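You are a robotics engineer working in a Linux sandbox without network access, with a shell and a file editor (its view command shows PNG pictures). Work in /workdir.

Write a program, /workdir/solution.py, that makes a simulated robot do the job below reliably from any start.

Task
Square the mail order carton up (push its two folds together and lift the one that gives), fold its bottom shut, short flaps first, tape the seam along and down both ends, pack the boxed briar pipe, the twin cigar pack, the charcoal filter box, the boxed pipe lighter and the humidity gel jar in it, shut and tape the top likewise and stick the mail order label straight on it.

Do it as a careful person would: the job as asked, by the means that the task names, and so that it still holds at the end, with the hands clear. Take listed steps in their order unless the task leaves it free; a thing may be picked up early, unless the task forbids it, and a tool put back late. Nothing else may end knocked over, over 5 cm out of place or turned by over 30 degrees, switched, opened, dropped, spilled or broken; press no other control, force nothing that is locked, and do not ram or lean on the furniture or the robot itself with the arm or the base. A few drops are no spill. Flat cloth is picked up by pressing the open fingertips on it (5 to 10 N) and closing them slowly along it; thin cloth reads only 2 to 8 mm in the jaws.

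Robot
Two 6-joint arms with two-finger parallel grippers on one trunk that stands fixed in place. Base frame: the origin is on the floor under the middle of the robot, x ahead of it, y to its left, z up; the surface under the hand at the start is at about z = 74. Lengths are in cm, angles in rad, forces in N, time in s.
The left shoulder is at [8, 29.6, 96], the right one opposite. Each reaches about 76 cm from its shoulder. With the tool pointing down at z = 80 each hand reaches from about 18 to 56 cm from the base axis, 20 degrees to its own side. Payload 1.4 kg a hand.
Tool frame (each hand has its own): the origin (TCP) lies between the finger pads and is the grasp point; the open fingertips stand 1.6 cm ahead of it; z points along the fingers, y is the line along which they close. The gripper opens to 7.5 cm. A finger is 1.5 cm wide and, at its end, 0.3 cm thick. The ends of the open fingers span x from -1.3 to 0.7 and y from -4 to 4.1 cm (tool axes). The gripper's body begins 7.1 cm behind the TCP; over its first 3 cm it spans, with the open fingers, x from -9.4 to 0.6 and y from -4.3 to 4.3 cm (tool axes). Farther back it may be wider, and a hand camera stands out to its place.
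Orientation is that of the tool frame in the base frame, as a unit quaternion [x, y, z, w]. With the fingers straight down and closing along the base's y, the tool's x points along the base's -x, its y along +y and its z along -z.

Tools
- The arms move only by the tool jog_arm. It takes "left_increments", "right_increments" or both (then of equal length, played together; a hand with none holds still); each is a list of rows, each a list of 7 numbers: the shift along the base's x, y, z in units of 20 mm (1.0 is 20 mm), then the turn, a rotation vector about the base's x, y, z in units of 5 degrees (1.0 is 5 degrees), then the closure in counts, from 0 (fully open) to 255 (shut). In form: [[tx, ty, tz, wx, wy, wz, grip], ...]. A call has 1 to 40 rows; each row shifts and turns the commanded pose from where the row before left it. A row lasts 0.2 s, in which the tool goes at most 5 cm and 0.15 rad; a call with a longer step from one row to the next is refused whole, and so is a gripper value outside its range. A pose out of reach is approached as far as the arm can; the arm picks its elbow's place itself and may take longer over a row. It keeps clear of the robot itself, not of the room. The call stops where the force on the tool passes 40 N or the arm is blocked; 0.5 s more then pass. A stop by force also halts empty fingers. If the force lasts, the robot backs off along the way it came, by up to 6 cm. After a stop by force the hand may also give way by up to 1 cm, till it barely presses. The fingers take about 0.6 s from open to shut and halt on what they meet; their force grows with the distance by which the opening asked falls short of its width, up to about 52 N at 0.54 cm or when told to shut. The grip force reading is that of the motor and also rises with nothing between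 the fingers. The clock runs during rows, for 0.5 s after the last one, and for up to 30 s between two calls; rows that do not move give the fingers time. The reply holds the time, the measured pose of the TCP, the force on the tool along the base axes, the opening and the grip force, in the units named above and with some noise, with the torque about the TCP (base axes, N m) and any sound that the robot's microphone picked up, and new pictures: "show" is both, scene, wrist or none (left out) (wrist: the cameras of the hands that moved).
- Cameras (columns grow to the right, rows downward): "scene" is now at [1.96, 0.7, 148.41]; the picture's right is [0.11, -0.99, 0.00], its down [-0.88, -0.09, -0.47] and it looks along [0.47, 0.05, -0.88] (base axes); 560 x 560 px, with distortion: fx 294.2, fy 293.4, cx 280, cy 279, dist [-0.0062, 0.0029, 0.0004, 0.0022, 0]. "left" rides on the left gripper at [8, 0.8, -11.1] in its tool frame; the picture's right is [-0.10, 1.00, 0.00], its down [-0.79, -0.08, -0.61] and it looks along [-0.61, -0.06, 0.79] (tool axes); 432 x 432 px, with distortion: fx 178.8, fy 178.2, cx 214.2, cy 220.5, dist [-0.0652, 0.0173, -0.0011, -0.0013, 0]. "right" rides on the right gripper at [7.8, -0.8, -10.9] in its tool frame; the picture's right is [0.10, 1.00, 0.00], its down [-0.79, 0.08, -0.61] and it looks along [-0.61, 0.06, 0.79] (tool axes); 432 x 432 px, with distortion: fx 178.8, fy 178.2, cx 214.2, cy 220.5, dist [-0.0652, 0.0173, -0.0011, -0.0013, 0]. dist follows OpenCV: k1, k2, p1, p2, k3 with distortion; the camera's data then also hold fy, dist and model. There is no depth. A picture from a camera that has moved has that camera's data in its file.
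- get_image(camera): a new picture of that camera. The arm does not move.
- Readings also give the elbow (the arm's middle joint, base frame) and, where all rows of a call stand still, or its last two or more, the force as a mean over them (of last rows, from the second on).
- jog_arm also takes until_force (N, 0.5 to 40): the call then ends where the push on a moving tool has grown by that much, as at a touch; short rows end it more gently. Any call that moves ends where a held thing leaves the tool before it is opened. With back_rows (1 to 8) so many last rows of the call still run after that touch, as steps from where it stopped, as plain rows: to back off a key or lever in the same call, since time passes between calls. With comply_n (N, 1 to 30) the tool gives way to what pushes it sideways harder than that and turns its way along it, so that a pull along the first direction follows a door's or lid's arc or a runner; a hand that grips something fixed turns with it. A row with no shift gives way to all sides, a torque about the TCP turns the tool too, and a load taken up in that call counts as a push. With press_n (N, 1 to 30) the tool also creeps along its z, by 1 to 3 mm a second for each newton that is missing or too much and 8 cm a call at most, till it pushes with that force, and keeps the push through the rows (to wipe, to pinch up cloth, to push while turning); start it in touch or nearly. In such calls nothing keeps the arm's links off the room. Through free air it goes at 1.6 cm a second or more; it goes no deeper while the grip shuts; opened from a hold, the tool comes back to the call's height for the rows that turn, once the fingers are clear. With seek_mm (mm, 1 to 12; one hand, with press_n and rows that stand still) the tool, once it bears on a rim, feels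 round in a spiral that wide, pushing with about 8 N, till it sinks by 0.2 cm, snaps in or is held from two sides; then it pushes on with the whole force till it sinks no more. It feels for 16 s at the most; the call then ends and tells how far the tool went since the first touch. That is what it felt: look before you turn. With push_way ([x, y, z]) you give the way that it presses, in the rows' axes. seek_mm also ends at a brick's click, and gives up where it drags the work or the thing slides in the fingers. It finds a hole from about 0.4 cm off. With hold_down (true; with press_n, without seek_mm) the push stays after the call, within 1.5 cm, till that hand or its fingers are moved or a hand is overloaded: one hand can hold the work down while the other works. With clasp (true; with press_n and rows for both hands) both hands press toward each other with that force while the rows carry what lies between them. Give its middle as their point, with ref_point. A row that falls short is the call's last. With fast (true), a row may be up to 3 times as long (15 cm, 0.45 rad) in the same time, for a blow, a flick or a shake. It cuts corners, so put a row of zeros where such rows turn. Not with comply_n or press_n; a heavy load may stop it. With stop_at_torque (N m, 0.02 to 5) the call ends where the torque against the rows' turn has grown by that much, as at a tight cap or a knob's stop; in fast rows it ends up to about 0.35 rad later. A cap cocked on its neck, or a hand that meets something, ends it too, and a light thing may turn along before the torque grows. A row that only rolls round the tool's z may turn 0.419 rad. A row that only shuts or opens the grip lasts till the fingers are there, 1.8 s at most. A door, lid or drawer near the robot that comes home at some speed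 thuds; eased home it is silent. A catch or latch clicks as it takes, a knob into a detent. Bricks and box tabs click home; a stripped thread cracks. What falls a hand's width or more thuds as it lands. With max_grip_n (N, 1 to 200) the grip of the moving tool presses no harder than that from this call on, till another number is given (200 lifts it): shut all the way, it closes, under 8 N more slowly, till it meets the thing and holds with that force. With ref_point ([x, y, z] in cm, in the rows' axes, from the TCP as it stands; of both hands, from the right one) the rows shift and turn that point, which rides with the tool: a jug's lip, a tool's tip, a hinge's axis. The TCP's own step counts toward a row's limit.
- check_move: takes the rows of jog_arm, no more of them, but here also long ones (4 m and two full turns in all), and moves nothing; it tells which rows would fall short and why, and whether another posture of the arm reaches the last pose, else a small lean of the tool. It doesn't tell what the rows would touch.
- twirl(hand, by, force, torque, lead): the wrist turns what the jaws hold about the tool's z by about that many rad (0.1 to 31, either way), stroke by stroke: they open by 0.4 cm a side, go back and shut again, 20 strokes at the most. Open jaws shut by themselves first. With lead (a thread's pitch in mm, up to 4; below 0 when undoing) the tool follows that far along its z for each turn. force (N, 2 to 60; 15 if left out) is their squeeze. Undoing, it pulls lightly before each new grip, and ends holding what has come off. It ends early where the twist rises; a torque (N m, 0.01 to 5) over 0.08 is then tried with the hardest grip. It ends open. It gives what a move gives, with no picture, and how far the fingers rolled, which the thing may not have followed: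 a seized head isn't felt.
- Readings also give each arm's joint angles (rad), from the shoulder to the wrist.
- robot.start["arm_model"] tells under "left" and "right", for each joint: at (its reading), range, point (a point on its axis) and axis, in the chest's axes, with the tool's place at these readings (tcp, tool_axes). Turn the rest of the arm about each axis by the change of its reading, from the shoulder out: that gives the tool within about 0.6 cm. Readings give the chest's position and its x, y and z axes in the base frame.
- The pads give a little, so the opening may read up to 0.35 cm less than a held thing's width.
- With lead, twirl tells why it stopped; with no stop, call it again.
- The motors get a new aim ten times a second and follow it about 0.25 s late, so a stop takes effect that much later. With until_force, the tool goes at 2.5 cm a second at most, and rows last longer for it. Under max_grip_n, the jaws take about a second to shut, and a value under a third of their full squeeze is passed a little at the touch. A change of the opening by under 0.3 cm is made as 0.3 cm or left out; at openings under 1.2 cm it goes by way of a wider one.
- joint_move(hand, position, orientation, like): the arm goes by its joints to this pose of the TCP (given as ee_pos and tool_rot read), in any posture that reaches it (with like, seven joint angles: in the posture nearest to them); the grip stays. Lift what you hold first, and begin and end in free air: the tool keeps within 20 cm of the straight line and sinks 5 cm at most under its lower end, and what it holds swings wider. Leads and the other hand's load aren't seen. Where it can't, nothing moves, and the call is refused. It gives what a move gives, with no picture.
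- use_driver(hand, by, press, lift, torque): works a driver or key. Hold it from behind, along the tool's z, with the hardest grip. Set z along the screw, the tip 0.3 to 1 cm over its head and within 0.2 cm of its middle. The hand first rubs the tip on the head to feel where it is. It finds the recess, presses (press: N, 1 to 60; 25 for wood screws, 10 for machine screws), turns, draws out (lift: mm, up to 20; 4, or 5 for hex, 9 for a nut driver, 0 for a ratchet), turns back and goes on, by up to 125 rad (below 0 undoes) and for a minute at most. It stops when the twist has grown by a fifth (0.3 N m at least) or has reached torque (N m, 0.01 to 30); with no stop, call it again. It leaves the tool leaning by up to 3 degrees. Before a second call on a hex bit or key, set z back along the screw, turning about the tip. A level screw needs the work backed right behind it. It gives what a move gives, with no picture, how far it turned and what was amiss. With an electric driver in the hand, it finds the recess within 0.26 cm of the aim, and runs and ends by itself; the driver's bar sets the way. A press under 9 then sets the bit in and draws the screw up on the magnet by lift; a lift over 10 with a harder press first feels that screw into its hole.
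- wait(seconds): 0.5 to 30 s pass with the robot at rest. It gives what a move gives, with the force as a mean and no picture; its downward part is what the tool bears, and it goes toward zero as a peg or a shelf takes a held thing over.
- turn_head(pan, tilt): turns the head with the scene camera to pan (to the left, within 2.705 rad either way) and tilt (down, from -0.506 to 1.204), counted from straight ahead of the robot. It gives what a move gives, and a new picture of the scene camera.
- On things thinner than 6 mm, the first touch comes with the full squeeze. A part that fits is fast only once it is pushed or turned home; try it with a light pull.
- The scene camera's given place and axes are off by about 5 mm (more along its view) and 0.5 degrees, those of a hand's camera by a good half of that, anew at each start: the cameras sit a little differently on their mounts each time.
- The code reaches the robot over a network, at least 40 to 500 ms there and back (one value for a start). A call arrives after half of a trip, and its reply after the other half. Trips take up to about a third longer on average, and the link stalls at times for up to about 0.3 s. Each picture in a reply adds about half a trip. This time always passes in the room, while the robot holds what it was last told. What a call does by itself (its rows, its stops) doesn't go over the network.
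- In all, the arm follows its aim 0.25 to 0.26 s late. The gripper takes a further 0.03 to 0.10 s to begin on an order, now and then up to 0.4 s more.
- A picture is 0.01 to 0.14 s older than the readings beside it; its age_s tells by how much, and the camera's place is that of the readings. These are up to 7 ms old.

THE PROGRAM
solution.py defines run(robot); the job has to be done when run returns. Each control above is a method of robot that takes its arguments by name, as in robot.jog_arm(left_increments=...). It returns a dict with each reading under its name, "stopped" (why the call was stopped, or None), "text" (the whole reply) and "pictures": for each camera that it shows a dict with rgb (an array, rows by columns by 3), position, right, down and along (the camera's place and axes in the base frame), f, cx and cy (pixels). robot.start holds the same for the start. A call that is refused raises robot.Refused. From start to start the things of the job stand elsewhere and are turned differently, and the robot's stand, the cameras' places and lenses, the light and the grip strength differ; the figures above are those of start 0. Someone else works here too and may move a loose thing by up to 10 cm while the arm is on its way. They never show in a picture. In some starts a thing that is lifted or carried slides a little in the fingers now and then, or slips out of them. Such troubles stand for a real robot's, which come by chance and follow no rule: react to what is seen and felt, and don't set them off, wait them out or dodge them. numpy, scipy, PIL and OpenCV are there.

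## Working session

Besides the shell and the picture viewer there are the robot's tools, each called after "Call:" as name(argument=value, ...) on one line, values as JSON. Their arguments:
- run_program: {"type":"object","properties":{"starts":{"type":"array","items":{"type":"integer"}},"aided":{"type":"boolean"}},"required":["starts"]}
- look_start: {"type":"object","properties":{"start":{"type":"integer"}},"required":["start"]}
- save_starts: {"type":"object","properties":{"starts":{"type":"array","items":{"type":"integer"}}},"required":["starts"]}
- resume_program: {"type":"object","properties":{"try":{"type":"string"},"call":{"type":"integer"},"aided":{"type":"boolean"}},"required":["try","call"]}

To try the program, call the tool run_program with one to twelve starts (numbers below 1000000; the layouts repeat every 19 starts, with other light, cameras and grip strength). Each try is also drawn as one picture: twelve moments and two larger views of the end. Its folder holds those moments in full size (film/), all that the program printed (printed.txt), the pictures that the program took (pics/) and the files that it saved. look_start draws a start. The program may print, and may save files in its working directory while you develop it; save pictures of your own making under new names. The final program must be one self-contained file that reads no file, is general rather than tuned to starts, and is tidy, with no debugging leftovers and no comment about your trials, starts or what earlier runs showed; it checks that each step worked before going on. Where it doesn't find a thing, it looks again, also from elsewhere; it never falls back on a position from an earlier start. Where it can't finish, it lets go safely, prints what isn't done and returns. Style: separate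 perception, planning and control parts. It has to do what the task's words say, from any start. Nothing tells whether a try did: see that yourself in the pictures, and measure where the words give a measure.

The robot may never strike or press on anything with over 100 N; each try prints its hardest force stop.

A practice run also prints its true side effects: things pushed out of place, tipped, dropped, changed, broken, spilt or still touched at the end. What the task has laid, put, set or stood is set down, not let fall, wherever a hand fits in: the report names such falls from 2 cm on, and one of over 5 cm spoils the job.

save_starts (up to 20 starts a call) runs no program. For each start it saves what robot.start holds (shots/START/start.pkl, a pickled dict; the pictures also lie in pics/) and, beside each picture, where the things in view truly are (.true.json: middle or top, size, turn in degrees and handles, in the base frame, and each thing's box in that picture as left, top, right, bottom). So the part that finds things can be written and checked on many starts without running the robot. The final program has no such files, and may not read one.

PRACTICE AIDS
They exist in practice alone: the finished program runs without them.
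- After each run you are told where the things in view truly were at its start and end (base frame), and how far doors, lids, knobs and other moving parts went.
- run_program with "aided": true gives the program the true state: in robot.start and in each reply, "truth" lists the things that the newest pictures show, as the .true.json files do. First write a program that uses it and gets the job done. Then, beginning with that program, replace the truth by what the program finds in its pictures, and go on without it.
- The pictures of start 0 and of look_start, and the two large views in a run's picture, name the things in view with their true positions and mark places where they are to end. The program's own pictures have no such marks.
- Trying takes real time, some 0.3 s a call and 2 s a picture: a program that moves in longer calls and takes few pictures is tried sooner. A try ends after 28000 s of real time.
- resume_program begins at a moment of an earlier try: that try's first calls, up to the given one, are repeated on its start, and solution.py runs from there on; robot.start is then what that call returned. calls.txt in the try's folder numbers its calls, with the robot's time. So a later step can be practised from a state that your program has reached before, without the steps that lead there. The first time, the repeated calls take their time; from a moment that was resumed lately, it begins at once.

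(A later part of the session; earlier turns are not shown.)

```bash
cd /workdir && cat src/30_calibration.py src/35_world.py src/40_planning.py
```

```text
# ======================================================================================
# Perception: calibration of the cameras and arms
# ======================================================================================

HEAD_DOUBT = (0.5, 0.5, 0.9, 0.5, 0.5, 0.5)
JOINT_DOUBT, SHIFT_DOUBT, MOUNT_DOUBT = (0.2, 0.25, 0.25, 2.5, 2.5, 2.5), (0.1,) * 3, (0.25, 0.25, 0.4, 0.28, 0.28, 0.28)
ARM_DOUBT = JOINT_DOUBT + SHIFT_DOUBT + MOUNT_DOUBT


def corrected(view, errors):
    """The view with its camera shifted and turned, both in the camera's own axes."""
    return view.seen_from(view.position + view.axes @ errors[:3], view.axes @ from_rotvec(np.radians(errors[3:])))


@functools.lru_cache(maxsize=None)
def middle_postures(hand):
    arm = Arm(hand)
    joints, _ = arm.posture(arm.shoulder + rot_z(np.array([-30, 0, 30])) @ (36, 0, -11), np.array([DOWN] * 3))
    return joints, arm.chain(joints)[0].mean(0)


def calibrated_arm(hand, errors):
    """The readings are right on average in the middle of the arm's range; the wrist is off."""
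    offsets = np.radians(errors[:6] + 0.31 * errors[4] * np.eye(6)[0])
    joints, middle = middle_postures(hand)
    return Arm(hand, offsets, middle - Arm(hand).chain(joints + offsets)[0].mean(0) + errors[6:9])


@dataclass
class Sight:
    """A picture of a hand's camera, with the joint readings that go with it."""
    hand: str
    view: View
    joints: np.ndarray

    def corrected(self, errors):
        arm = calibrated_arm(self.hand, errors)
        read_tcp, read_axes, _, _ = Arm(self.hand).chain(self.joints)
        tcp, axes, _, _ = arm.chain(self.joints + arm.offsets)
        change = axes @ read_axes.T
        view = self.view.seen_from(tcp + change @ (self.view.position - read_tcp), change @ self.view.axes)
        return corrected(view, errors[9:])


def calibrate(scene, sights, places):
    """Finds the errors that make all cameras agree about where the things lie.

    Gives the errors by camera, or None if the views could not be matched.
    """
    def shown(view):
        return [name for name in places if name == FLAT or view.visible(view.project(places[name].at()[None])).all()]

    def terms(view, names, spots):
        return [term for name in names for term in outline_terms(view, name, spots[name])]

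    def hand_terms(hand, errors, spots):
        return [term for sight in sights if sight.hand == hand
                for term in terms(sight.corrected(errors), shown(sight.view), spots)]

    def all_terms(values):
        spots = {name: Place(*spot) for name, spot in zip(places, values[36:].reshape(-1, 3))}
        return (terms(corrected(scene, values[:6]), places, spots) + hand_terms(LEFT, values[6:21], spots)
                + hand_terms(RIGHT, values[21:36], spots))

    loose = JOINT_DOUBT + (0.7,) * 3
    rough = [fit_outlines(lambda values: hand_terms(hand, np.r_[values, np.zeros(6)], places),
                          np.zeros(9), loose, (30, 22, 15, 10, 7, 5)) for hand in SIDE]
    spots = np.ravel([[*place] for place in places.values()])
    guess = np.r_[np.zeros(6), rough[0].values, np.zeros(6), rough[1].values, np.zeros(6), spots]
    fit = fit_outlines(all_terms, guess, HEAD_DOUBT + ARM_DOUBT * 2 + (3, 3, 5) * len(places), (5, 4, 3, 2),
                       prior=np.r_[np.zeros(36), spots])
    if min(part.support for part in rough) < 0.15 or fit.support < 0.45:
        return None
    return {"scene": fit.values[:6], LEFT: fit.values[6:21], RIGHT: fit.values[21:36]}


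# ======================================================================================
# Perception: keeping track of the carton and the other things
# ======================================================================================

@dataclass
class Carton:
    """The opened carton. It stands or lies; `upper` are the flaps that point up or to the robot."""
    place: Place
    lying: bool = False
    shear: float = 90.0
    upper: tuple = (0, 0, 0, 0)
    lower: tuple = (0, 0, 0, 0)

    @property
    def height(self):
        return WALL + (FLAP if self.lower[1] < 45 else BOARD / 2)

    @property
    def rim(self):
        """The frame at the height of the upper hinges, in the middle of the carton once it is square."""
        return self.place.sub(WIDTH / 2 * (sind(self.shear) - 1), -WIDTH / 2 * cosd(self.shear), up=self.height)

    @property
    def solids(self):
        if self.lying:
            return self.place.put(lying_solids(self.shear, self.upper, self.lower))
        return self.place.sub(up=self.height - WALL / 2).put(tube_solids(self.shear, self.upper, self.lower))

    def but(self, **changes):
        return replace(self, **changes)


def fit_carton(views, guess, loose):
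    """Fits place and bends to the outline; `loose` is how far (degrees) the shear may be off."""
    def carton(values):
        sway = values[8] * np.array([1, 0, -1, 0])
        return guess.but(place=Place(*values[:3]), shear=values[3], upper=tuple(values[4:8]),
                         lower=tuple(guess.lower + sway))

    bends = [0.5 if bend > 87 else 6 for bend in guess.upper]
    fit = fit_outlines(lambda values: [(view, carton(values).solids, "card") for view in views],
                       [*guess.place, guess.shear, *guess.upper, 0], [2, 2, 6, loose, *bends, 3], (14, 10, 7, 5, 3, 2, 2))
    return fit.support, carton(fit.values)


def overlay_carton(view, guess, loose, table):
    """Shifts, turns and shears the guess until its silhouette covers the most card."""
    room = view.silhouette(table.put([np.vstack([TABLE_TOP, TABLE_TOP + 25 * Z])]))
    evidence = cv2.pyrDown((2 * view.mask("card") * room - 1) * (1 - view.hidden))
    middle = guess.place.at(up=guess.height / 2)
    pixel = view.project(middle)
    reach = int(7 * view.focal[0] / norm(middle - view.position))
    trials = []
    for turned, shear in itertools.product(range(-30, 31, 6), np.arange(-(loose // 5), loose // 5 + 1) * 10):
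        trial = guess.but(place=guess.place.sub(yaw=turned), shear=max(guess.shear + shear, 3))
        scores = cv2.matchTemplate(np.pad(evidence, reach), cv2.pyrDown(view.silhouette(trial.solids)), cv2.TM_CCORR)
        _, score, _, spot = cv2.minMaxLoc(scores)
        x, y, _ = view.on_level(pixel + 2 * (np.array(spot) - reach), middle[2])[0]
        trials.append((score, trial.but(place=Place(x, y, trial.place.yaw))))
    return max(trials, key=lambda trial: trial[0])[1]


class World:
    """Where the table, the carton and the other things were last seen."""

    def __init__(self):
        self.errors = {"scene": np.zeros(6), LEFT: np.zeros(15), RIGHT: np.zeros(15)}
        self.table = None
        self.carton = None
        self.places = {}

    def solids(self, but=None):
        solids = [solid for name, place in self.places.items() if name != but for solid in place.put(SHAPES[name].solids)]
        return solids + (self.carton.solids if self.carton else [])

    def bounds(self, but=()):
        return [box for name, place in self.places.items() if name not in but for box in place.put(SHAPES[name].bounds)]

    def obstacles(self, but=()):
        """The loose things, the robot's plate and whatever may stand beyond the table's edges."""
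        depth, width = TABLE_SIZE / 2 + 10
        walls = [corners((depth, depth + 30), (-width, width), (-74, 100))]
        walls += [corners((10 - depth, depth), (side * width, side * (width + 30)), (-74, 100)) for side in (1, -1)]
        return self.bounds(but) + self.table.put(walls) + [PLATE]

    def room_on_table(self, points):
        return (TABLE_SIZE / 2 - np.abs(self.table.local(points)[..., :2])).min(-1)

    def survey(self, scene, names):
        """Looks for things in the scene camera's view and tells which were not found."""
        self.table = self.table or find_table(scene)
        if self.table is None:
            return list(names)
        missing = []
        for name in names:
            search = functools.partial(find_thing, scene, name, self.table, self.solids(but=name))
            place = (name in self.places and search(self.places[name])) or search()
            if place:
                self.places[name] = place
            else:
                missing.append(name)
        return missing

    def confirm(self, views, name):
        """Refines the place of a thing and tells whether it still lies there."""
        place = fit_thing(views, name, self.places[name], self.solids(but=name))
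        self.places[name] = place or self.places[name]
        return place is not None

    def follow_carton(self, views, loose=1.0):
        """Refines the carton's place and shape, and tells whether it was found."""
        def unobstructed(view):
            clutter = view.silhouette(self.bounds(), 1) * (1 - view.silhouette(self.carton.solids, 2))
            other = copy.copy(view)
            other.hidden = np.maximum(view.hidden, clutter * cv2.dilate(view.mask("card"), np.ones((3, 3))))
            return other

        views = [unobstructed(view) for view in views]
        fits = [fit_carton(views, self.carton, loose)]
        if fits[0][0] < 0.75:
            fits.append(fit_carton(views, overlay_carton(views[0], self.carton, loose, self.table), loose))
        support, carton = max(fits, key=lambda fit: fit[0])
        if support > 0.45:
            self.carton = carton
        return support > 0.45


# ======================================================================================
# Planning: routes, styles and places
# ======================================================================================

DOABLE = 2.0


def shortfall(value, wanted):
    """0 where there is as much as wanted, 1 where there is none, and growing fast below that."""
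    return np.maximum(1 - value / wanted, 0) ** 2


def ball_gaps(centres, other):
    return (cdist(centres.reshape(-1, 3), other[0]) - other[1]).min(-1).reshape(centres.shape[:-1])


def plan_route(arm, start, goal, opening, cargo, obstacles, other):
    """Postures that lead from start to goal clear of everything, or None."""
    def room(joints):
        centres, radii = arm.balls(joints, opening, cargo)
        return (np.min([gaps(centres, obstacles), centres[..., 2] - TABLE_Z, ball_gaps(centres, other) - 1], 0) - radii).min(-1)

    ends = np.array([start, goal])
    end_room = room(ends)

    def free(joints):
        away = np.abs(joints[:, None] - ends).max(-1)
        return room(joints) > np.minimum((end_room + 3 * away).min(-1) - 0.4, 1.8)

    def passable(first, second):
        return free(np.linspace(first, second, int(np.abs(second - first).max() / 0.04) + 2)).all()

    if passable(start, goal):
        return [goal]
    chance = np.random.default_rng(0)
    seeds = start + np.clip(chance.uniform(-0.4, 1.4, (260, 1)), 0, 1) * (goal - start)
    seeds += chance.normal(0, (0.3, 0.3, 0.3, 0.5, 0.4, 0.5), (260, 6)) * chance.uniform(0.1, 1.3, (260, 1))
    seeds[:, 1] -= chance.uniform(0, 0.4, 260)
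    tcps, axes, _, _ = arm.chain(ends)
    escapes = [arm.reach(Aim(tcp + up * Z - back * tool[:, 2], tool, ref=ZERO))
               for tcp, tool in zip(tcps, axes) for up, back in ((4, 0), (9, 0), (0, 5), (6, 6), (14, 4))]
    nodes = np.clip(np.vstack([escapes, seeds]), arm.low + 0.03, arm.high - 0.03)
    nodes = np.vstack([ends, nodes[free(nodes)][:90]])
    lengths = cdist(nodes, nodes, "minkowski", p=2, w=(6, 6, 4, 1, 1, 0.7)) ** 1.15
    for _ in range(300):
        distances, before = dijkstra(lengths, indices=1, return_predecessors=True)
        if np.isinf(distances[0]):
            break
        path = [0]
        while path[-1] != 1:
            path.append(before[path[-1]])
        blocked = [(i, j) for i, j in zip(path, path[1:]) if not passable(nodes[i], nodes[j])]
        if not blocked:
            return list(nodes[path[1:]])
        for i, j in blocked:
            lengths[i, j] = lengths[j, i] = 0
    return None


class Gesture:
    """What one hand does to a thing, told in the thing's frame, in each of several styles.

    build(**style) gives the gesture's parts as {name: [aims]}. Of the values that a
    choice may take, the earlier ones are preferred.
    """

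    def __init__(self, hand, build, cargo=(), **choices):
        self.hand, self.cargo = hand, cargo
        self.styles = [dict(zip(choices, values)) for values in itertools.product(*choices.values())]
        self.costs = np.array([0.03 * sum(ranks) for ranks in itertools.product(*(range(len(c)) for c in choices.values()))])
        self.ways = [build(**style) for style in self.styles]
        self.rated = list(self.ways[0])

    def only(self, *parts, costs=None):
        """The gesture as rated by some of its parts, or with other costs for its styles."""
        other = copy.copy(self)
        other.rated, other.costs = parts or self.rated, self.costs if costs is None else costs
        return other

    def table(self, name, styles):
        return np.array([[getattr(aim, name) for part in self.rated for aim in self.ways[k][part]] for k in styles])

    def postures(self, arm, places, styles):
        """Joint angles and the cost of reaching them, by place and style."""
        turns = rot_z(np.array([place.yaw for place in places]))[:, None, None]
        origins = np.array([(place.x, place.y, place.z) for place in places])[:, None, None]
        tcps = (turns @ self.table("tcp", styles)[..., None])[..., 0] + origins
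        joints, margins = arm.posture(tcps, turns @ self.table("axes", styles))
        slack = 0.43 * (joints[..., 2] - 0.24) ** 2
        return joints, shortfall(np.minimum(margins, slack).min(-1) + 0.05, 0.22)

    def rate(self, arm, place, obstacles=(), handled=(), other=None):
        """The cost of each style. The fingers may touch the table and what is handled."""
        styles = np.flatnonzero(np.isfinite(self.costs))
        joints, reach = (values[0] for values in self.postures(arm, [place], styles))
        best = np.argsort(reach + self.costs[styles])[:120]
        styles, joints, costs = styles[best], joints[best], np.full(len(self.ways), np.inf)
        centres, radii = arm.balls(joints, self.table("opening", styles[:1]).max(), self.cargo)
        points, = place.put([self.table("point", styles)])
        near = np.minimum(gaps(centres, handled), centres[..., 2] - TABLE_Z) - radii
        near[norm(centres - points[:, :, None]) < 3.5 + self.table("opening", styles[:1]).max() / 4] = 9
        costs[styles] = (self.costs[styles] + reach[best] + shortfall(near.min((1, 2)) + 0.6, 1.6)
                         + shortfall((gaps(centres, obstacles) - radii).min((1, 2)), 2.0))
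        if other is not None:
            costs[styles] += shortfall((ball_gaps(centres, other) - radii).min((1, 2)) + 0.5, 3.0)
        return costs

    def way(self, style, place):
        return {part: [aim.put(place) for aim in aims] for part, aims in self.ways[style].items()}


def spots_around(xs, ys, yaws):
    return [Place(*spot) for spot in itertools.product(xs, ys, yaws)]


def choose_place(spots, costs, demands, arms, obstacles):
    """The spot, and its cost, at which the demanded gestures are done best.

    Each demand is a gesture and the height of its frame over the table.
    """
    def raised(spot, height):
        return replace(spot, z=TABLE_Z + height)

    likely = np.argsort(costs)[:700]
    rough = costs[likely]
    for gesture, height in demands:
        styles = np.argsort(gesture.costs)[:24]
        reach = gesture.postures(arms[gesture.hand], [raised(spots[k], height) for k in likely], styles)[1]
        rough = rough + (reach + gesture.costs[styles]).min(1)
    best = np.inf, likely[0]
    for rank in np.argsort(rough)[:60]:
        k = likely[rank]
        if rough[rank] < best[0] - 0.03:
            rates = [gesture.rate(arms[gesture.hand], raised(spots[k], height), obstacles).min() for gesture, height in demands]
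            best = min(best, (costs[k] + sum(rates), k))
    return spots[best[1]], best[0]


def footing(world, spots, boxes, obstacles, room=2.5, support=None):
    """The cost of standing something on each spot: it needs the table under it and room round it."""
    def everywhere(points):
        return points @ rot_z(np.array([spot.yaw for spot in spots])).swapaxes(1, 2) + [[(s.x, s.y, s.z)] for s in spots]

    points = filled(boxes, 4.0)
    feet = np.vstack(boxes) if support is None else support
    return (3 * shortfall(world.room_on_table(everywhere(feet)).min(1) + 1, 3.0)
            + 3 * shortfall(gaps(everywhere(points), obstacles).min(1), room))
```

```bash
cd /workdir && cat src/45_gestures.py src/60_control.py lib.py
```

```text
# ======================================================================================
# Planning: gestures
# ======================================================================================

PINCH_DEPTH, PINCH_ASIDE = 1.3, -3.0
PINCH_STYLES = {"dip": (20, 28, 35, 43, 52), "skew": (-35, -45, -25, -55, -63), "upright": (89, 85, 81)}
ROLLER = np.array([14.15, -5.1, 2.9])
GUN_CENTRE, GUN_WEIGHT = np.array([2.7, 0.2, 2.9]), 4.0
SLOTS = {CIGARS: (3.3, 0.0, 0.7), PIPE: (-3.1, 0.0, 0.7), JAR: (3.2, -3.6, 3.3),
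         FILTERS: (3.3, 2.9, 3.3), LIGHTER: (-3.1, 1.0, 4.5)}


def on_flap(inward, half, bend, radius):
    """A point on a flap whose hinge lies `half` from the rim's middle, and the way to push it."""
    return (radius * (sind(bend) * inward + cosd(bend) * Z) - half * inward), cosd(bend) * inward - sind(bend) * Z


@functools.lru_cache(maxsize=None)
def push_fold(hand, shear=0):
    """Shut fingers at a fold of the lying carton. The right fold is the one that gives and rises."""
    side = SIDE[hand]

    def build(lean, flip, tilt):
        axes = rot_x(-side * tilt) @ rot_y(-lean) @ DOWN @ rot_z(flip)
        low = 0.25 + 0.6 * abs(sind(lean))
        stop = np.array([0, LENGTH / 2 + 0.2, low])

        def aim(angle, push=0.0, lift=0.0):
            fold = rot_x(-angle) @ (0, -np.interp(angle, (0, 20), (WIDTH + 0.2, WIDTH - 1.2)), -0.3) + (0, -LENGTH / 2, low + 0.3)
            way = rot_x(-lift) @ (fold - stop)
            if hand == LEFT:
                return Aim(stop, axes, force=push * unit(way) * Y - 3 * Z)
            return Aim(stop + way, axes, force=Z * (1 if angle or lift else -1) - push * unit(way))

        arc = [(20, 16), (30, 8), (40, 6), (60, 5), (80, 4), (96, 3.5), (112, 3.5)]
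        start, end = aim(shear).relaxed(), aim(62).relaxed()
        return {"enter": [start.moved(side * 1.5 * Y + 5 * Z), start.moved(side * 0.8 * Y + 1.2 * Z)],
                "land": [aim(shear).moved(side * 0.5 * Y), aim(shear, 4)],
                "lift": [aim(0, 11), aim(0, 11, lift=8)],
                "open": [aim(angle, push) for angle, push in arc if angle > shear],
                "leave": [aim(90, 1), aim(75).relaxed(), end, end.moved(side * 2 * Y + 0.7 * Z),
                          end.moved((0, 4, 4) if hand == LEFT else (0, -8, 0.7))]}

    return Gesture(hand, build, lean=(0, 15, -15, 30, -30, 42), flip=(0, 180), tilt=(45, 38) if hand == LEFT else (35, 25))


def pinch_axes(dip, skew):
    return rot_y(dip) @ frame(X, -Y) @ rot_y(skew)


def lift_flap(length, height):
    """Pinches the upper flap of the lying carton, in the frame of the edge that it then pivots on."""
    def build(dip, skew, upright):
        def aim(angle, opening=SHUT, lift=0.0):
            point = rot_y(angle) @ (PINCH_DEPTH - length, PINCH_ASIDE, height) + lift * Z
            return Aim(point, pinch_axes(np.clip(angle, dip, upright), skew), opening, ref=ZERO)

        mouth = aim(0, WIDE, 0.02 * dip)
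        loose = max(1.3, 0.3 + 2.6 * np.tan(np.radians(dip - 6)))
        return {"enter": [mouth.moved(rot_y(dip) @ (-6, 0, 0)), mouth], "hook": [aim(4, loose)],
                "raise": [aim(dip - 14, loose), aim(dip - 8), aim(dip)],
                "swing": [aim(angle, lift=0.8) for angle in np.linspace(dip, 90, 7)], "set": [aim(90)]}

    return Gesture(RIGHT, build, **PINCH_STYLES).only("enter", "raise")


@functools.lru_cache(maxsize=None)
def hold_far_flap():
    """Where lift_flap ends, in the frame of the standing carton's rim."""
    def build(dip, skew, upright):
        point = np.array([WIDTH / 2 + 0.2, PINCH_ASIDE, FLAP - PINCH_DEPTH])
        return {"hold": [Aim(point, pinch_axes(upright, skew), ref=ZERO)]}

    return Gesture(RIGHT, build, **PINCH_STYLES)


@functools.lru_cache(maxsize=None)
def fold_short_flap(hand, deepest, squaring=False):
    """Folds a short flap far in, as it springs half of the way back. Two fingertips also square the walls."""
    inward = -SIDE[hand] * Y

    def build(lean, twist):
        def aim(bend, push=0.0, radius=6.8):
            tilt = np.interp(bend, (80, 135), (40, 18))
            point, way = on_flap(inward, LENGTH / 2 + 0.2, bend, radius)
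            axes = rot_z(twist) @ rot_y(-lean) @ frame(sind(tilt) * inward - cosd(tilt) * Z, -inward)
            return Aim(point - 0.4 * Z - 0.5 * way, axes, WIDE * squaring, push * way, TIP - 0.5 * X)

        return {"enter": [aim(-20, 0, 12), aim(-20, 0, 7.2)],
                "fold": [aim(bend, 4.5) for bend in np.linspace(0, deepest, 7)],
                "leave": [aim(deepest - 25, 1), aim(70), aim(30, 0, 11)]}

    return Gesture(hand, build, lean=(8, 16, 24), twist=(0,) if squaring else (0, -15, -30, 15))


@functools.lru_cache(maxsize=None)
def pinch_near_flap():
    """Holds the near long flap by its left end; the fold's moment comes with a push that keeps the carton down."""
    def build(skew):
        def aim(bend, opening=SHUT, out=0.0, down=0.0):
            point = on_flap(X, WIDTH / 2 + 0.15, bend, 6.3)[0] + (LENGTH / 2 - 1.3 + out) * Y
            axes = rot_y(bend) @ frame(-Z, Y) @ rot_y(skew)
            return Aim(point, axes, opening, -down * Z, ZERO, -down * point[0] / 100 * Y)

        return {"enter": [aim(0, 5.7, 6), aim(0, 5.7)], "half": [aim(bend, down=5) for bend in (20, 40, 55)],
                "fold": [aim(72, down=5)], "rest": [aim(56, down=2), aim(41)], "leave": [aim(41, 3.1, 6)]}

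    return Gesture(LEFT, build, skew=(-70, -76, -62))


@functools.lru_cache(maxsize=None)
def bridge_short_flaps():
    """The fingertips hold the left short flap down and the hand's camera the right one."""
    def build(slew):
        def aim(height, push=0.0):
            axes = rot_z(slew) @ frame(sind(56) * Y - cosd(56) * Z, -Z)
            tip = Aim(np.array([5.3 + 0.09 * slew, 7.4, height]), axes, ref=TIP + 0.6 * X)
            return tip.about(np.array([5.2, 0, -4.5])).but(force=-push * Z)

        return {"enter": [aim(12), aim(6)], "press": [aim(2, 6), aim(0, 9)], "leave": [aim(4), aim(12)]}

    return Gesture(RIGHT, build, slew=(-10, -4))


@functools.lru_cache(maxsize=None)
def draw_far_flap():
    """The outer face of the shut fingers draws the far long flap toward the robot."""
    def build(skew, along):
        def aim(bend, push, tilt, depth, gap=0.0):
            way = -cosd(tilt + 15) * X - sind(tilt + 15) * Z
            point = on_flap(-X, WIDTH / 2 + 0.15, bend, FLAP)[0] + along * Y - gap * way
            return Aim(point, pinch_axes(90 - tilt, skew), SHUT, push * way, TIP + (-0.3, 0.3 + 0.27 * depth, -depth))

        start = aim(-5, 0, 35, 3, gap=2)
        return {"enter": [start.moved(4 * Z), start],
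                "fold": [aim(10, 8, 35, 3), aim(30, 10, 35, 3), aim(50, 10, 30, 2.5), aim(70, 9, 30, 1.5), aim(90, 9, 30, 1.5)],
                "leave": [aim(60, 2, 30, 1.5), aim(40, 0, 30, 1.5, gap=2.5)]}

    return Gesture(RIGHT, build, skew=(0, -15, -30), along=(-5, -7.5))


@functools.lru_cache(maxsize=None)
def press_long_flaps():
    """The fingers' slanted backs hold both long flaps shut, and later the carton against the tape gun."""
    def build(lean, slew):
        def axes(tilt):
            return rot_z(slew) @ rot_x(-lean) @ frame(-sind(tilt) * X - cosd(tilt) * Z, Z)

        def across(ahead, height, push=0.0):
            return Aim(np.array([ahead, 6.5, height]), axes(31), SHUT, -push * Z, np.array([-1.9, 0, 0.5]))

        def behind(left, height, push=0.0):
            return Aim(np.array([6.3, left, height]), axes(34), SHUT, -push * Z)

        return {"enter": [across(-5, 11.5), across(-5, 8)],
                "press": [across(-4.6, 5, 6), across(-4, 3, 13), across(-3.3, 1, 19), across(-3, 0.5, 22)],
                "back": [across(-3, 0.7), across(-2, 3.5), behind(3, 3.5), behind(2, 0.7), behind(2, 0.6, 20)],
                "leave": [behind(2, 0.8), behind(5, 6)]}

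    return Gesture(LEFT, build, lean=(20, 12, 28), slew=(0, -10, 10))


def gun_grip(dip=10, flip=180):
    """The fingers round the handle of the gun that lies on its side, in the gun's frame."""
    return Aim(np.array([-6.0, -1.65, 2.3]), rot_y(-dip) @ DOWN @ rot_z(flip), ref=ZERO)


@functools.lru_cache(maxsize=None)
def take_gun(for_taping):
    def build(dip):
        grip = gun_grip(dip, 180 * for_taping).but(opening=6.5)
        return {"enter": [grip.moved(7 * Z), grip]}

    return Gesture(RIGHT, build, dip=(10,) if for_taping else (30, 20, 40, 8, -8))


def run_tape(grip):
    """The gun's roller goes up the right wall, along the seam and down the left wall, where a tilt cuts."""
    def aim(left, height, pitch, inward=0.0, down=0.0):
        gun = rot_x(pitch) @ np.c_[-Y, Z, -X]
        return Aim(np.array([0, left, height]), gun @ grip.axes, SHUT, inward * Y - down * Z, (ROLLER - grip.tcp) @ grip.axes)

    def build():
        wall, top, low = LENGTH / 2 + BOARD + 1.15, 1.4, -6.3
        return {"enter": [aim(-wall - 3.5, -1, 90), aim(-wall - 2.5, low, 90)],
                "first wall": [aim(-wall, low, 90), aim(-wall, low, 90, 7), aim(-wall, -3, 90, 7, -1), aim(-wall, -1, 90, 6, -1)],
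                "first edge": [aim(-wall, -0.6, 90, 1, -1), aim(-wall - 0.2, top + 1.2, 90), aim(-11.7, top + 1.2, 90)],
                "first half": [aim(-11.5, top, 90, 0, 8), aim(-3, top, 80, 1, 9)],
                "second half": [aim(2, top, 70, 1, 9), aim(8, top, 50, 1, 9), aim(11.7, top, 40, 0.7, 9)],
                "second edge": [aim(11.9, top, 38, 0, 1), aim(wall + 0.8, top, 38), aim(wall + 0.8, -2.2, 38)],
                "second wall": [aim(wall, -2.6, 38, -6, 1), aim(wall, low, 38, -7, 1)],
                "cut": [aim(wall, low, 50, -6), aim(wall, low, 62, -5)],
                "leave": [aim(wall, low, 52), aim(wall + 3, low + 1.5, 48), aim(wall + 3, 3, 48)]}

    points = (filled(SHAPES[GUN].bounds, 6.0) - grip.tcp) @ grip.axes
    return Gesture(RIGHT, build, np.c_[points, np.zeros(len(points))])


@functools.lru_cache(maxsize=None)
def tongs(hand):
    """A fingertip on each end wall lifts the carton off its middle, so that it swings onto its side."""
    side = SIDE[hand]

    def build(lean, flip, twist):
        def aim(ahead, height, push=0.0, gap=0.0):
            point = np.array([ahead, side * (LENGTH / 2 + BOARD + 0.25 + gap), height])
            axes = rot_x(-side * 27) @ rot_y(-lean) @ DOWN @ rot_z(flip + twist)
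            return Aim(point, axes, SHUT, push * (0.06 * Z - side * Y))

        return {"enter": [aim(-5.5, 21, gap=3), aim(-5.5, 14, gap=2)],
                "lift": [aim(-5.5, 14), aim(-5.5, 14, 10), aim(-5.5, 21.5, 10)],
                "lower": [aim(-6.5, 21.5, 10), aim(-6.5, 18, 10), aim(-3, 17, 10), aim(0.4, 14.6, 10)],
                "leave": [aim(0.4, 14.4), aim(0.4, 14.6, gap=2), aim(0.4, 20, gap=4)]}

    return Gesture(hand, build, lean=(0, 15, -15, 30, 42), flip=(0, 180), twist=(0, 18, -18))


@functools.lru_cache(maxsize=None)
def grasp(hand, name, level=True):
    """Takes a good across its width. Unless `level`, the jaws may lean, which reaches farther."""
    length, width, height = SHAPES[name].size

    def build(tilt, shift, roll, yaw):
        low = max(0.5 + 0.9 * abs(sind(tilt)) + 3.5 * abs(sind(roll)), height - 2.8)
        aim = Aim(np.array([0, 0, low]), rot_z(yaw) @ rot_x(roll) @ rot_y(tilt) @ DOWN, width + 2.0).about(0.6 * Z)
        aim = aim.but(point=np.array([shift, 0, aim.point[2]]))
        return {"enter": [aim.moved(5.5 * Z), aim], "set": [aim.but(opening=width + 0.9).moved(up * Z) for up in (9, 4, 0)]}

    gesture = Gesture(hand, build, tilt=(0, 10, -10, 20, -20, 30, -30, 42, -42),
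                      shift=(0, 2, -2, 4, -4) if length > 10 else (0,),
                      roll=(0,) if level or name == JAR else (0, 10, -10, 18, -18),
                      yaw=range(0, 360, 30 if name == JAR else 180))
    return gesture.only(costs=np.array([abs(s["tilt"]) / 200 + abs(s["shift"]) / 25 + abs(s["roll"]) / 40 for s in gesture.styles]))


def rake(hand, depth, height):
    """Shut fingers reach over a good that lies too far off, and draw it nearer."""
    def build(tilt, flip):
        axes = rot_y(-tilt) @ DOWN @ rot_z(flip)
        start = Aim(np.array([depth + 1.2 + 1.3 * np.tan(np.radians(tilt + 15)), 0, height - 1.1]), axes)
        return {"enter": [start.moved(4 * Z - 3 * X), start.moved(2 * Z), start], "draw": [start.moved(-8 * X)],
                "leave": [start.moved(5 * Z - 7 * X)]}

    return Gesture(hand, build, tilt=(25, 35, 45, 52), flip=(90, -90))


def label_axes(dip, skew):
    return rot_y(dip) @ rot_z(skew) @ frame(X, -Y)


@functools.lru_cache(maxsize=None)
def carry_label():
    """Pinches the label's free end and peels it upward; told in the frame of the label's middle."""
    def build(skew):
        def aim(ahead, height, dip, opening=SHUT):
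            return Aim(np.array([ahead - 3.6, 0, height]), label_axes(dip, skew), opening)

        return {"enter": [aim(-4, 2.5, 30, 3.7), aim(0, 0.2, 30, 3.7)],
                "peel": [aim(ahead, height, 35) for ahead, height in ((0.7, 2.3), (1.8, 4.3), (3, 6.3), (4, 8.3), (5, 11.3))],
                "lay": [aim(0, 8, 25), aim(0.4, 4, 33), aim(0, 1.6, 33)],
                "leave": [aim(0, 2.0, 33, 1.6), aim(-4.5, 2.5, 33, 1.6), aim(-6, 6, 33, 1.6)]}

    return Gesture(RIGHT, build, skew=(25, 12, 0, 38, -15))


@functools.lru_cache(maxsize=None)
def rub_label():
    """Pins the label's far end, and then rubs it down toward the end that was held."""
    def build(tilt, yaw, flip):
        def aim(ahead, height, push=0.0):
            return Aim(np.array([ahead, 0, height]), rot_z(yaw) @ rot_y(-tilt) @ DOWN @ rot_z(flip), SHUT, -push * Z)

        return {"pin": [aim(4, 6), aim(4, 0.6), aim(4, 0.4, 8), aim(1.5, 0.4, 8)],
                "rub": [aim(-5.2, 0.4, 8), aim(-5.2, 0.6), aim(-5.2, 5)]}

    gesture = Gesture(LEFT, build, tilt=(30, 42), yaw=range(0, 360, 30), flip=(90, -90, 0))
    return gesture.only(costs=np.array([0.2 * (s["flip"] == 0) + 0.1 * (1 - cosd(s["yaw"])) for s in gesture.styles]))


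# ======================================================================================
# Control
# ======================================================================================

ROW_TIME, ROW_SHIFT, ROW_TURN, ROWS_PER_CALL = 0.2, 4.6, 0.14, 40
FRICTION_LAG = np.radians([0.2, 0.47, 0.36, 0.26, 0.45, 0.3])
SAG = np.radians([0.0, 0.15, -0.24, 0.08, -0.04, 0.09])
HARDEST_GRIP = 200


class Trouble(Exception):
    """A step did not work."""


@dataclass
class Cargo:
    """What a hand carries, in tool axes."""
    balls: np.ndarray = ()
    weight: float = 0.0
    centre: np.ndarray = field(default_factory=ZERO.copy)

    @classmethod
    def of(cls, boxes, aim, weight, step=2.5):
        points = (filled(boxes, step) - aim.tcp) @ aim.axes
        return cls(np.c_[points, np.zeros(len(points))], weight, points.mean(0))


class Hand:
    """One soft arm: it pushes by being told to go beyond where it is meant to be."""

    def __init__(self, name, reply):
        self.name, self.arm, self.cargo = name, Arm(name), Cargo()
        self.read(reply)
        self.aim = Aim(ZERO, DOWN, self.width)
        self.give_in()

    def read(self, reply):
        self.readings = np.array(reply[self.name + "_joint angles"], float)[[0, 1, 3, 4, 5, 6]]
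        self.width = reply[self.name + "_grip_width"]
        self.read_pose = (np.array(reply[self.name + "_ee_pos"], float),
                          Rotation.from_quat(reply[self.name + "_tool_rot"]).as_matrix())

    def give_in(self):
        """Takes the measured pose as the aim, as the robot does after a stop."""
        self.aim, self.wanted = self.pose(), self.joints
        self.told, self.told_pose = self.readings, self.read_pose
        self.lag = self.trim = np.zeros(6)

    def recalibrate(self, arm):
        self.wanted = self.wanted + arm.offsets - self.arm.offsets
        self.arm = arm
        self.aim = self.pose(self.wanted)

    @property
    def joints(self):
        return self.readings + self.arm.offsets

    def pose(self, joints=None):
        tcp, axes, _, _ = self.arm.chain(self.joints if joints is None else joints)
        return Aim(tcp + axes @ self.aim.ref, axes, self.aim.opening, ref=self.aim.ref)

    @property
    def miss(self):
        return self.pose().point - self.aim.point

    def balls(self, loaded=True):
        return self.arm.balls(self.joints, self.width, self.cargo.balls if loaded else ())

    def order(self, joints, aim):
        """The joint readings to ask for, so that the arm gets to `joints` and pushes as aimed."""
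        tcp, axes, _, _ = self.arm.chain(joints)
        strain = self.arm.strain(joints, aim.point, aim.force, aim.moment)
        strain = strain + self.arm.strain(joints, tcp + axes @ self.cargo.centre, self.cargo.weight * Z)
        self.lag = np.clip(self.lag + 2 * (joints - self.wanted), -FRICTION_LAG, FRICTION_LAG)
        self.trim = self.trim * np.exp(-3 * np.abs(joints - self.wanted).max())
        self.wanted, self.aim = joints, aim
        order = joints + strain + self.lag + SAG + self.trim - self.arm.offsets
        return np.clip(order, JOINT_LOW - 0.02, JOINT_HIGH + 0.02)

    def rows_needed(self, order):
        tcps, axes, _, _ = Arm(self.name).chain(np.linspace(self.told, order, 9))
        shifts, turns = norm(np.diff(tcps, axis=0)), norm(to_rotvec(axes[1:] @ axes[:-1].swapaxes(1, 2)))
        return int(8 * max(shifts.max() / ROW_SHIFT, turns.max() / ROW_TURN)) + 1

    def rows(self, order, count):
        rows = []
        closure = int(round(255 * (1 - np.clip(self.aim.opening / WIDE, 0, 1))))
        for tcp, axes in zip(*Arm(self.name).chain(np.linspace(self.told, order, count + 1)[1:])[:2]):
            shift, turned = tcp - self.told_pose[0], np.degrees(to_rotvec(axes @ self.told_pose[1].T))
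            rows.append([*(shift / 2).tolist(), *(turned / 5).tolist(), closure])
            self.told_pose = tcp, axes
        self.told = order
        return rows


class Body:
    """Moves the two arms and takes pictures."""

    def __init__(self, robot):
        self.robot = robot
        self.hands = {name: Hand(name, robot.start) for name in SIDE}
        self.left, self.right = self.hands[LEFT], self.hands[RIGHT]
        self.heard = ""

    def play(self, steps, **options):
        """Sends steps, each {hand: (joints, aim)}, as rows."""
        rows = {name: [] for name in steps[0]}
        for step in steps:
            orders = {name: self.hands[name].order(*step[name]) for name in rows}
            count = max(self.hands[name].rows_needed(orders[name]) for name in rows)
            for name in rows:
                rows[name] += self.hands[name].rows(orders[name], count)
        for first in range(0, max(map(len, rows.values())), ROWS_PER_CALL):
            increments = {name + "_increments": rows[name][first:first + ROWS_PER_CALL] for name in rows}
            self.take(self.robot.jog_arm(**increments, **options))

    def take(self, reply):
        self.heard += reply.get("heard") or ""
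        stop = reply["stopped"] or ("out of reach" in reply["text"] and "a pose was out of reach")
        for hand in self.hands.values():
            hand.read(reply)
            if stop:
                hand.give_in()
        if stop:
            raise Trouble(stop)

    def move(self, left=None, right=None, speed=10.0, hold=0, **options):
        """Takes the hands in step through their aims, on straight lines."""
        ways = {name: way if isinstance(way, list) else [way] for name, way in ((LEFT, left), (RIGHT, right)) if way}
        starts = {name: self.hands[name].aim for name in ways}
        steps = []
        for k in range(max(map(len, ways.values()))):
            ends = {name: way[min(k, len(way) - 1)] for name, way in ways.items()}
            time = max(starts[name].time_to(ends[name], speed) for name in ways)
            for part in np.linspace(0, 1, int(time / ROW_TIME) + 2)[1:]:
                aims = {name: starts[name].toward(ends[name], part) for name in ways}
                steps.append({name: (self.hands[name].arm.reach(aim), aim) for name, aim in aims.items()})
            starts = ends
        self.play(steps + steps[-1:] * hold, **options)

    def swing(self, routes, opening=None, pace=1.0):
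        """Takes hands through postures, {hand: [joints]}, on straight lines of their joints."""
        paths = {name: np.array([self.hands[name].wanted, *route]) for name, route in routes.items()}
        lengths = {name: np.cumsum(np.r_[0, np.abs(np.diff(path, axis=0)).max(1) + 1e-6]) for name, path in paths.items()}
        count = int(max(length[-1] for length in lengths.values()) / (0.09 * pace)) + 1
        steps = []
        for part in np.cumsum(np.r_[0.25, 0.6, np.ones(count), 0.6, 0.25]) / (count + 1.7):
            step = {}
            for name, path in paths.items():
                joints = np.array([np.interp(part * lengths[name][-1], lengths[name], angles) for angles in path.T])
                aim = self.hands[name].pose(joints)
                step[name] = joints, aim if opening is None else aim.but(opening=opening)
            steps.append(step)
        self.play(steps)

    def settle(self, *names):
        """Takes out what friction has left between the aims and the measured poses."""
        for name in names:
            hand = self.hands[name]
            hand.trim = hand.trim + np.clip(hand.wanted - hand.joints, -0.015, 0.015)
        self.move(**{name: self.hands[name].aim for name in names})

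    def grip(self, name, opening=SHUT, force=HARDEST_GRIP):
        """Shuts or opens the fingers and gives their opening."""
        self.move(**{name: self.hands[name].aim.but(opening=opening)}, hold=4, max_grip_n=force)
        return self.hands[name].width

    def picture(self, camera):
        """A view in which all that the robot itself covers is marked as hidden."""
        view = View(self.robot.get_image(camera=camera)["pictures"][camera])
        for hand in self.hands.values():
            centres, radii = hand.balls(loaded=False)
            view = view.without_balls(centres, 1.15 * radii + 0.7)
        return view.without([PLATE], 3) if camera == "scene" else view


"""dev: loads src parts into one namespace"""
import glob
for _f in sorted(glob.glob('/workdir/src/*.py')): exec(compile(open(_f).read(),_f,'exec'))
import pickle
from mont import grid,label as caption
np.set_printoptions(precision=2,suppress=True,linewidth=190)
NAMES={'pipe box':'boxed briar pipe','cigar pack':'twin cigar pack','filter box':'charcoal filter box','lighter box':'boxed pipe lighter','gel jar':'humidity gel jar'}
def show_fit(view,terms,sc=2,crop=None,reach=2):
    im=cv2.resize(np.clip(view.rgb*190,0,255).astype(np.uint8),None,fx=sc,fy=sc,interpolation=cv2.INTER_CUBIC)
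    for so,col in terms:
        o=Outline(view,so,col,reach); t=o.targets; o.first,o.second,o.part=o.trace(view,so)
        for P,c in((o.pixels(view,so),(255,0,255)),(t,(0,255,0))):
            for u,v in P: cv2.circle(im,(int(((u+.5)*sc-.5)*8),int(((v+.5)*sc-.5)*8)),6,c,-1,cv2.LINE_AA,3)
    return im if crop is None else im[int(crop[1]*sc):int(crop[3]*sc),int(crop[0]*sc):int(crop[2]*sc)]

def good_solids(n): return SHAPES[n].solids
def jq(d,h): return np.array(d[h+'_joint angles'])[[0,1,3,4,5,6]]
def tru(d): return {t['name'].replace('mail order ','').replace('carton ',''):t for t in d.get('truth',[])}
def placed(solids,x,y,yaw): return Place(x,y,yaw).put(solids)
```

```bash
cd /workdir && cat tplan.py twhy.py && cat solution.py && cat runs/045/solution.py && cat runs/049/solution.py
```

```text
from tfind import *
import os
def world(k):
    if not os.path.exists('worlds.pkl'):
        o={}
        for j,d in D.items():
            V=View(d['pic']).without([PLATE],3); w=World(); w.survey(V,SHAPES); P=truthplaces(d['T']); P.pop(LEAFLET,0); w.places.update(P); o[j]=(tuple(w.table),{n:tuple(p) for n,p in w.places.items()}); print(j,set(SHAPES)-set(w.places))
        pickle.dump(o,open('worlds.pkl','wb'))
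    t,P=pickle.load(open('worlds.pkl','rb'))[k]; w=World(); w.table=Place(*t); w.places={n:Place(*p) for n,p in P.items()}; return w
arms={h:Arm(h) for h in SIDE}
def chart(G,H,yaws,xs=range(48,30,-3),ys=range(8,-26,-3)):
    for x in xs:
        print(x,' | '.join(''.join((lambda c:'#' if c>3 else '+' if c>=.95 else str(int(c*10)))(sum((g.postures(arms[g.hand],[Place(x,y,yaw,74+H)],range(len(g.ways)))[1][0]).min() for g in G)) for y in ys) for yaw in yaws))
if __name__=='__main__':
    world(0)
    for H in(18.7,10.3):
        print('fold',H,(0,10,20,30,40)); chart([hold_far_flap(),fold_short_flap(LEFT,140),fold_short_flap(RIGHT,140),pinch_near_flap(),bridge_short_flaps(),draw_far_flap()],H,(0,10,20,30,40))
        print('tape',H,(30,40,50,60,70)); chart([pinch_near_flap().only('rest','leave'),press_long_flaps(),run_tape(gun_grip())],H,(30,40,50,60,70))
    print('tongs'); chart([tongs(h) for h in SIDE],0,(10,30,40,50,60))
from tplan import *
def why(g,H,yaws,xs=(45,42,39,36),ys=range(8,-26,-3)):
    for x in xs:
        o=[]
        for yaw in yaws:
            s=''
            for y in ys:
                q,c=g.postures(arms[g.hand],[Place(x,y,yaw,74+H)],range(len(g.ways))); k=c[0].argmin(); q=q[0,k]; c=c[0,k]
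                m=np.r_[(q-JOINT_LOW).min(0),(JOINT_HIGH-q).min(0)]; m[2]=(.43*(q[:,2]-.24)**2).min()
                s+=' .' if c<.1 else 'abcdefABCDEF'[m.argmin()]+('#' if c>3 else '+' if c>=.95 else str(int(c*10)))
            o.append(s)
        print(x,' | '.join(o))
if __name__=='__main__':
  for n,g in dict(hold=hold_far_flap(),forkL=fold_short_flap(LEFT,140),forkR=fold_short_flap(RIGHT,140),pinch=pinch_near_flap(),bridge=bridge_short_flaps(),ramp=draw_far_flap()).items():
    print(n); why(g,18.7,(0,10,20,30))
import sys; sys.path.insert(0,'/workdir')
from tp import *
def home(h): return Aim((30,40*SIDE[h],112),Rz(15*SIDE[h])@Ry(-55)@DOWN,g=0,ref=O3)
def f(b):
    b.move(*[jmix(h,b.aim[h],home(h)) for h in SIDE],v=25,quiet=True)
    b.note(b.r.turn_head(pan=-.15,tilt=1.0),'head')
    for k,q in enumerate(pickle.load(open('/workdir/calq.pkl','rb'))):
        b.move(*[jmix(h,b.aim[h],Aim(*fk(h,q),ref=O3),6) for h in SIDE],v=25,quiet=True,hold=1,show='both' if k%5==2 else 'wrist')
run=main(f)cat: runs/045/solution.py: No such file or directory
```

```bash
cd /workdir && cat runs/023/solution.py runs/024/solution.py runs/026/solution.py runs/054/solution.py runs/053/solution.py; ls runs/049 runs/056 | head -40
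```

```text
cat: runs/023/solution.py: No such file or directory
cat: runs/024/solution.py: No such file or directory
cat: runs/026/solution.py: No such file or directory
cat: runs/054/solution.py: No such file or directory
cat: runs/053/solution.py: No such file or directory
ls: cannot access 'runs/049': No such file or directory
ls: cannot access 'runs/056': No such file or directory
```

View /workdir/start0/pics/000_scene.png

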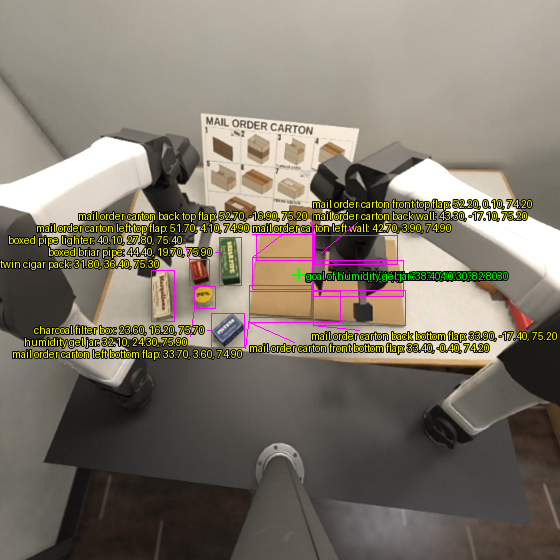

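```bash
cd /workdir && ls runs | head -80; ls runs/* | head -30; cat pr.sh; du -sh runs; df -h /workdir | tail -1
```

```text
002_start6
003_start9
004_start9
005_start9
006_start9
007_start9
008_start9
009_start9
010_start9
011_start9
012_start9
013_start9
014_start9
015_start9
016_start9
017_start9
018_start9
019_start9
020_start9
021_start9
022_start9
023_start9
024_start9
025_start9
026_start9
027_start9
028_start9
029_start9
030_start9
031_start9
032_start9
033_start0
034_start9
035_start9
036_start9
037_start9
038_start9
039_start9
040_start9
041_start9
042_start9
043_start9
044_start9
045_start9
046_start9
047_start9
048_start9
049_start9
050_start9
051_start9
052_start9
053_start9
054_start9
055_start0
055_start1
055_start2
055_start3
055_start4
055_start5
055_start6
055_start7
055_start8
055_start9
056_start10
056_start11
056_start12
056_start13
056_start14
056_start15
056_start16
056_start17
056_start18
runs/002_start6:
pics

runs/003_start9:
calls.txt
film.png
log.pkl
printed.txt
solution.py

runs/004_start9:
calls.txt
film.png
log.pkl
printed.txt
solution.py

runs/005_start9:
calls.txt
film.png
log.pkl
printed.txt
solution.py

runs/006_start9:
calls.txt
film.png
log.pkl
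printed.txt
solution.py
#!/bin/bash
d=$(ls -d /workdir/runs/* | sort -V | tail -1); cat $d/out.txt | cut -c1-${1:-220}
1.2G	runs
/dev/vda        252G  2.7G   79G   4% /
```

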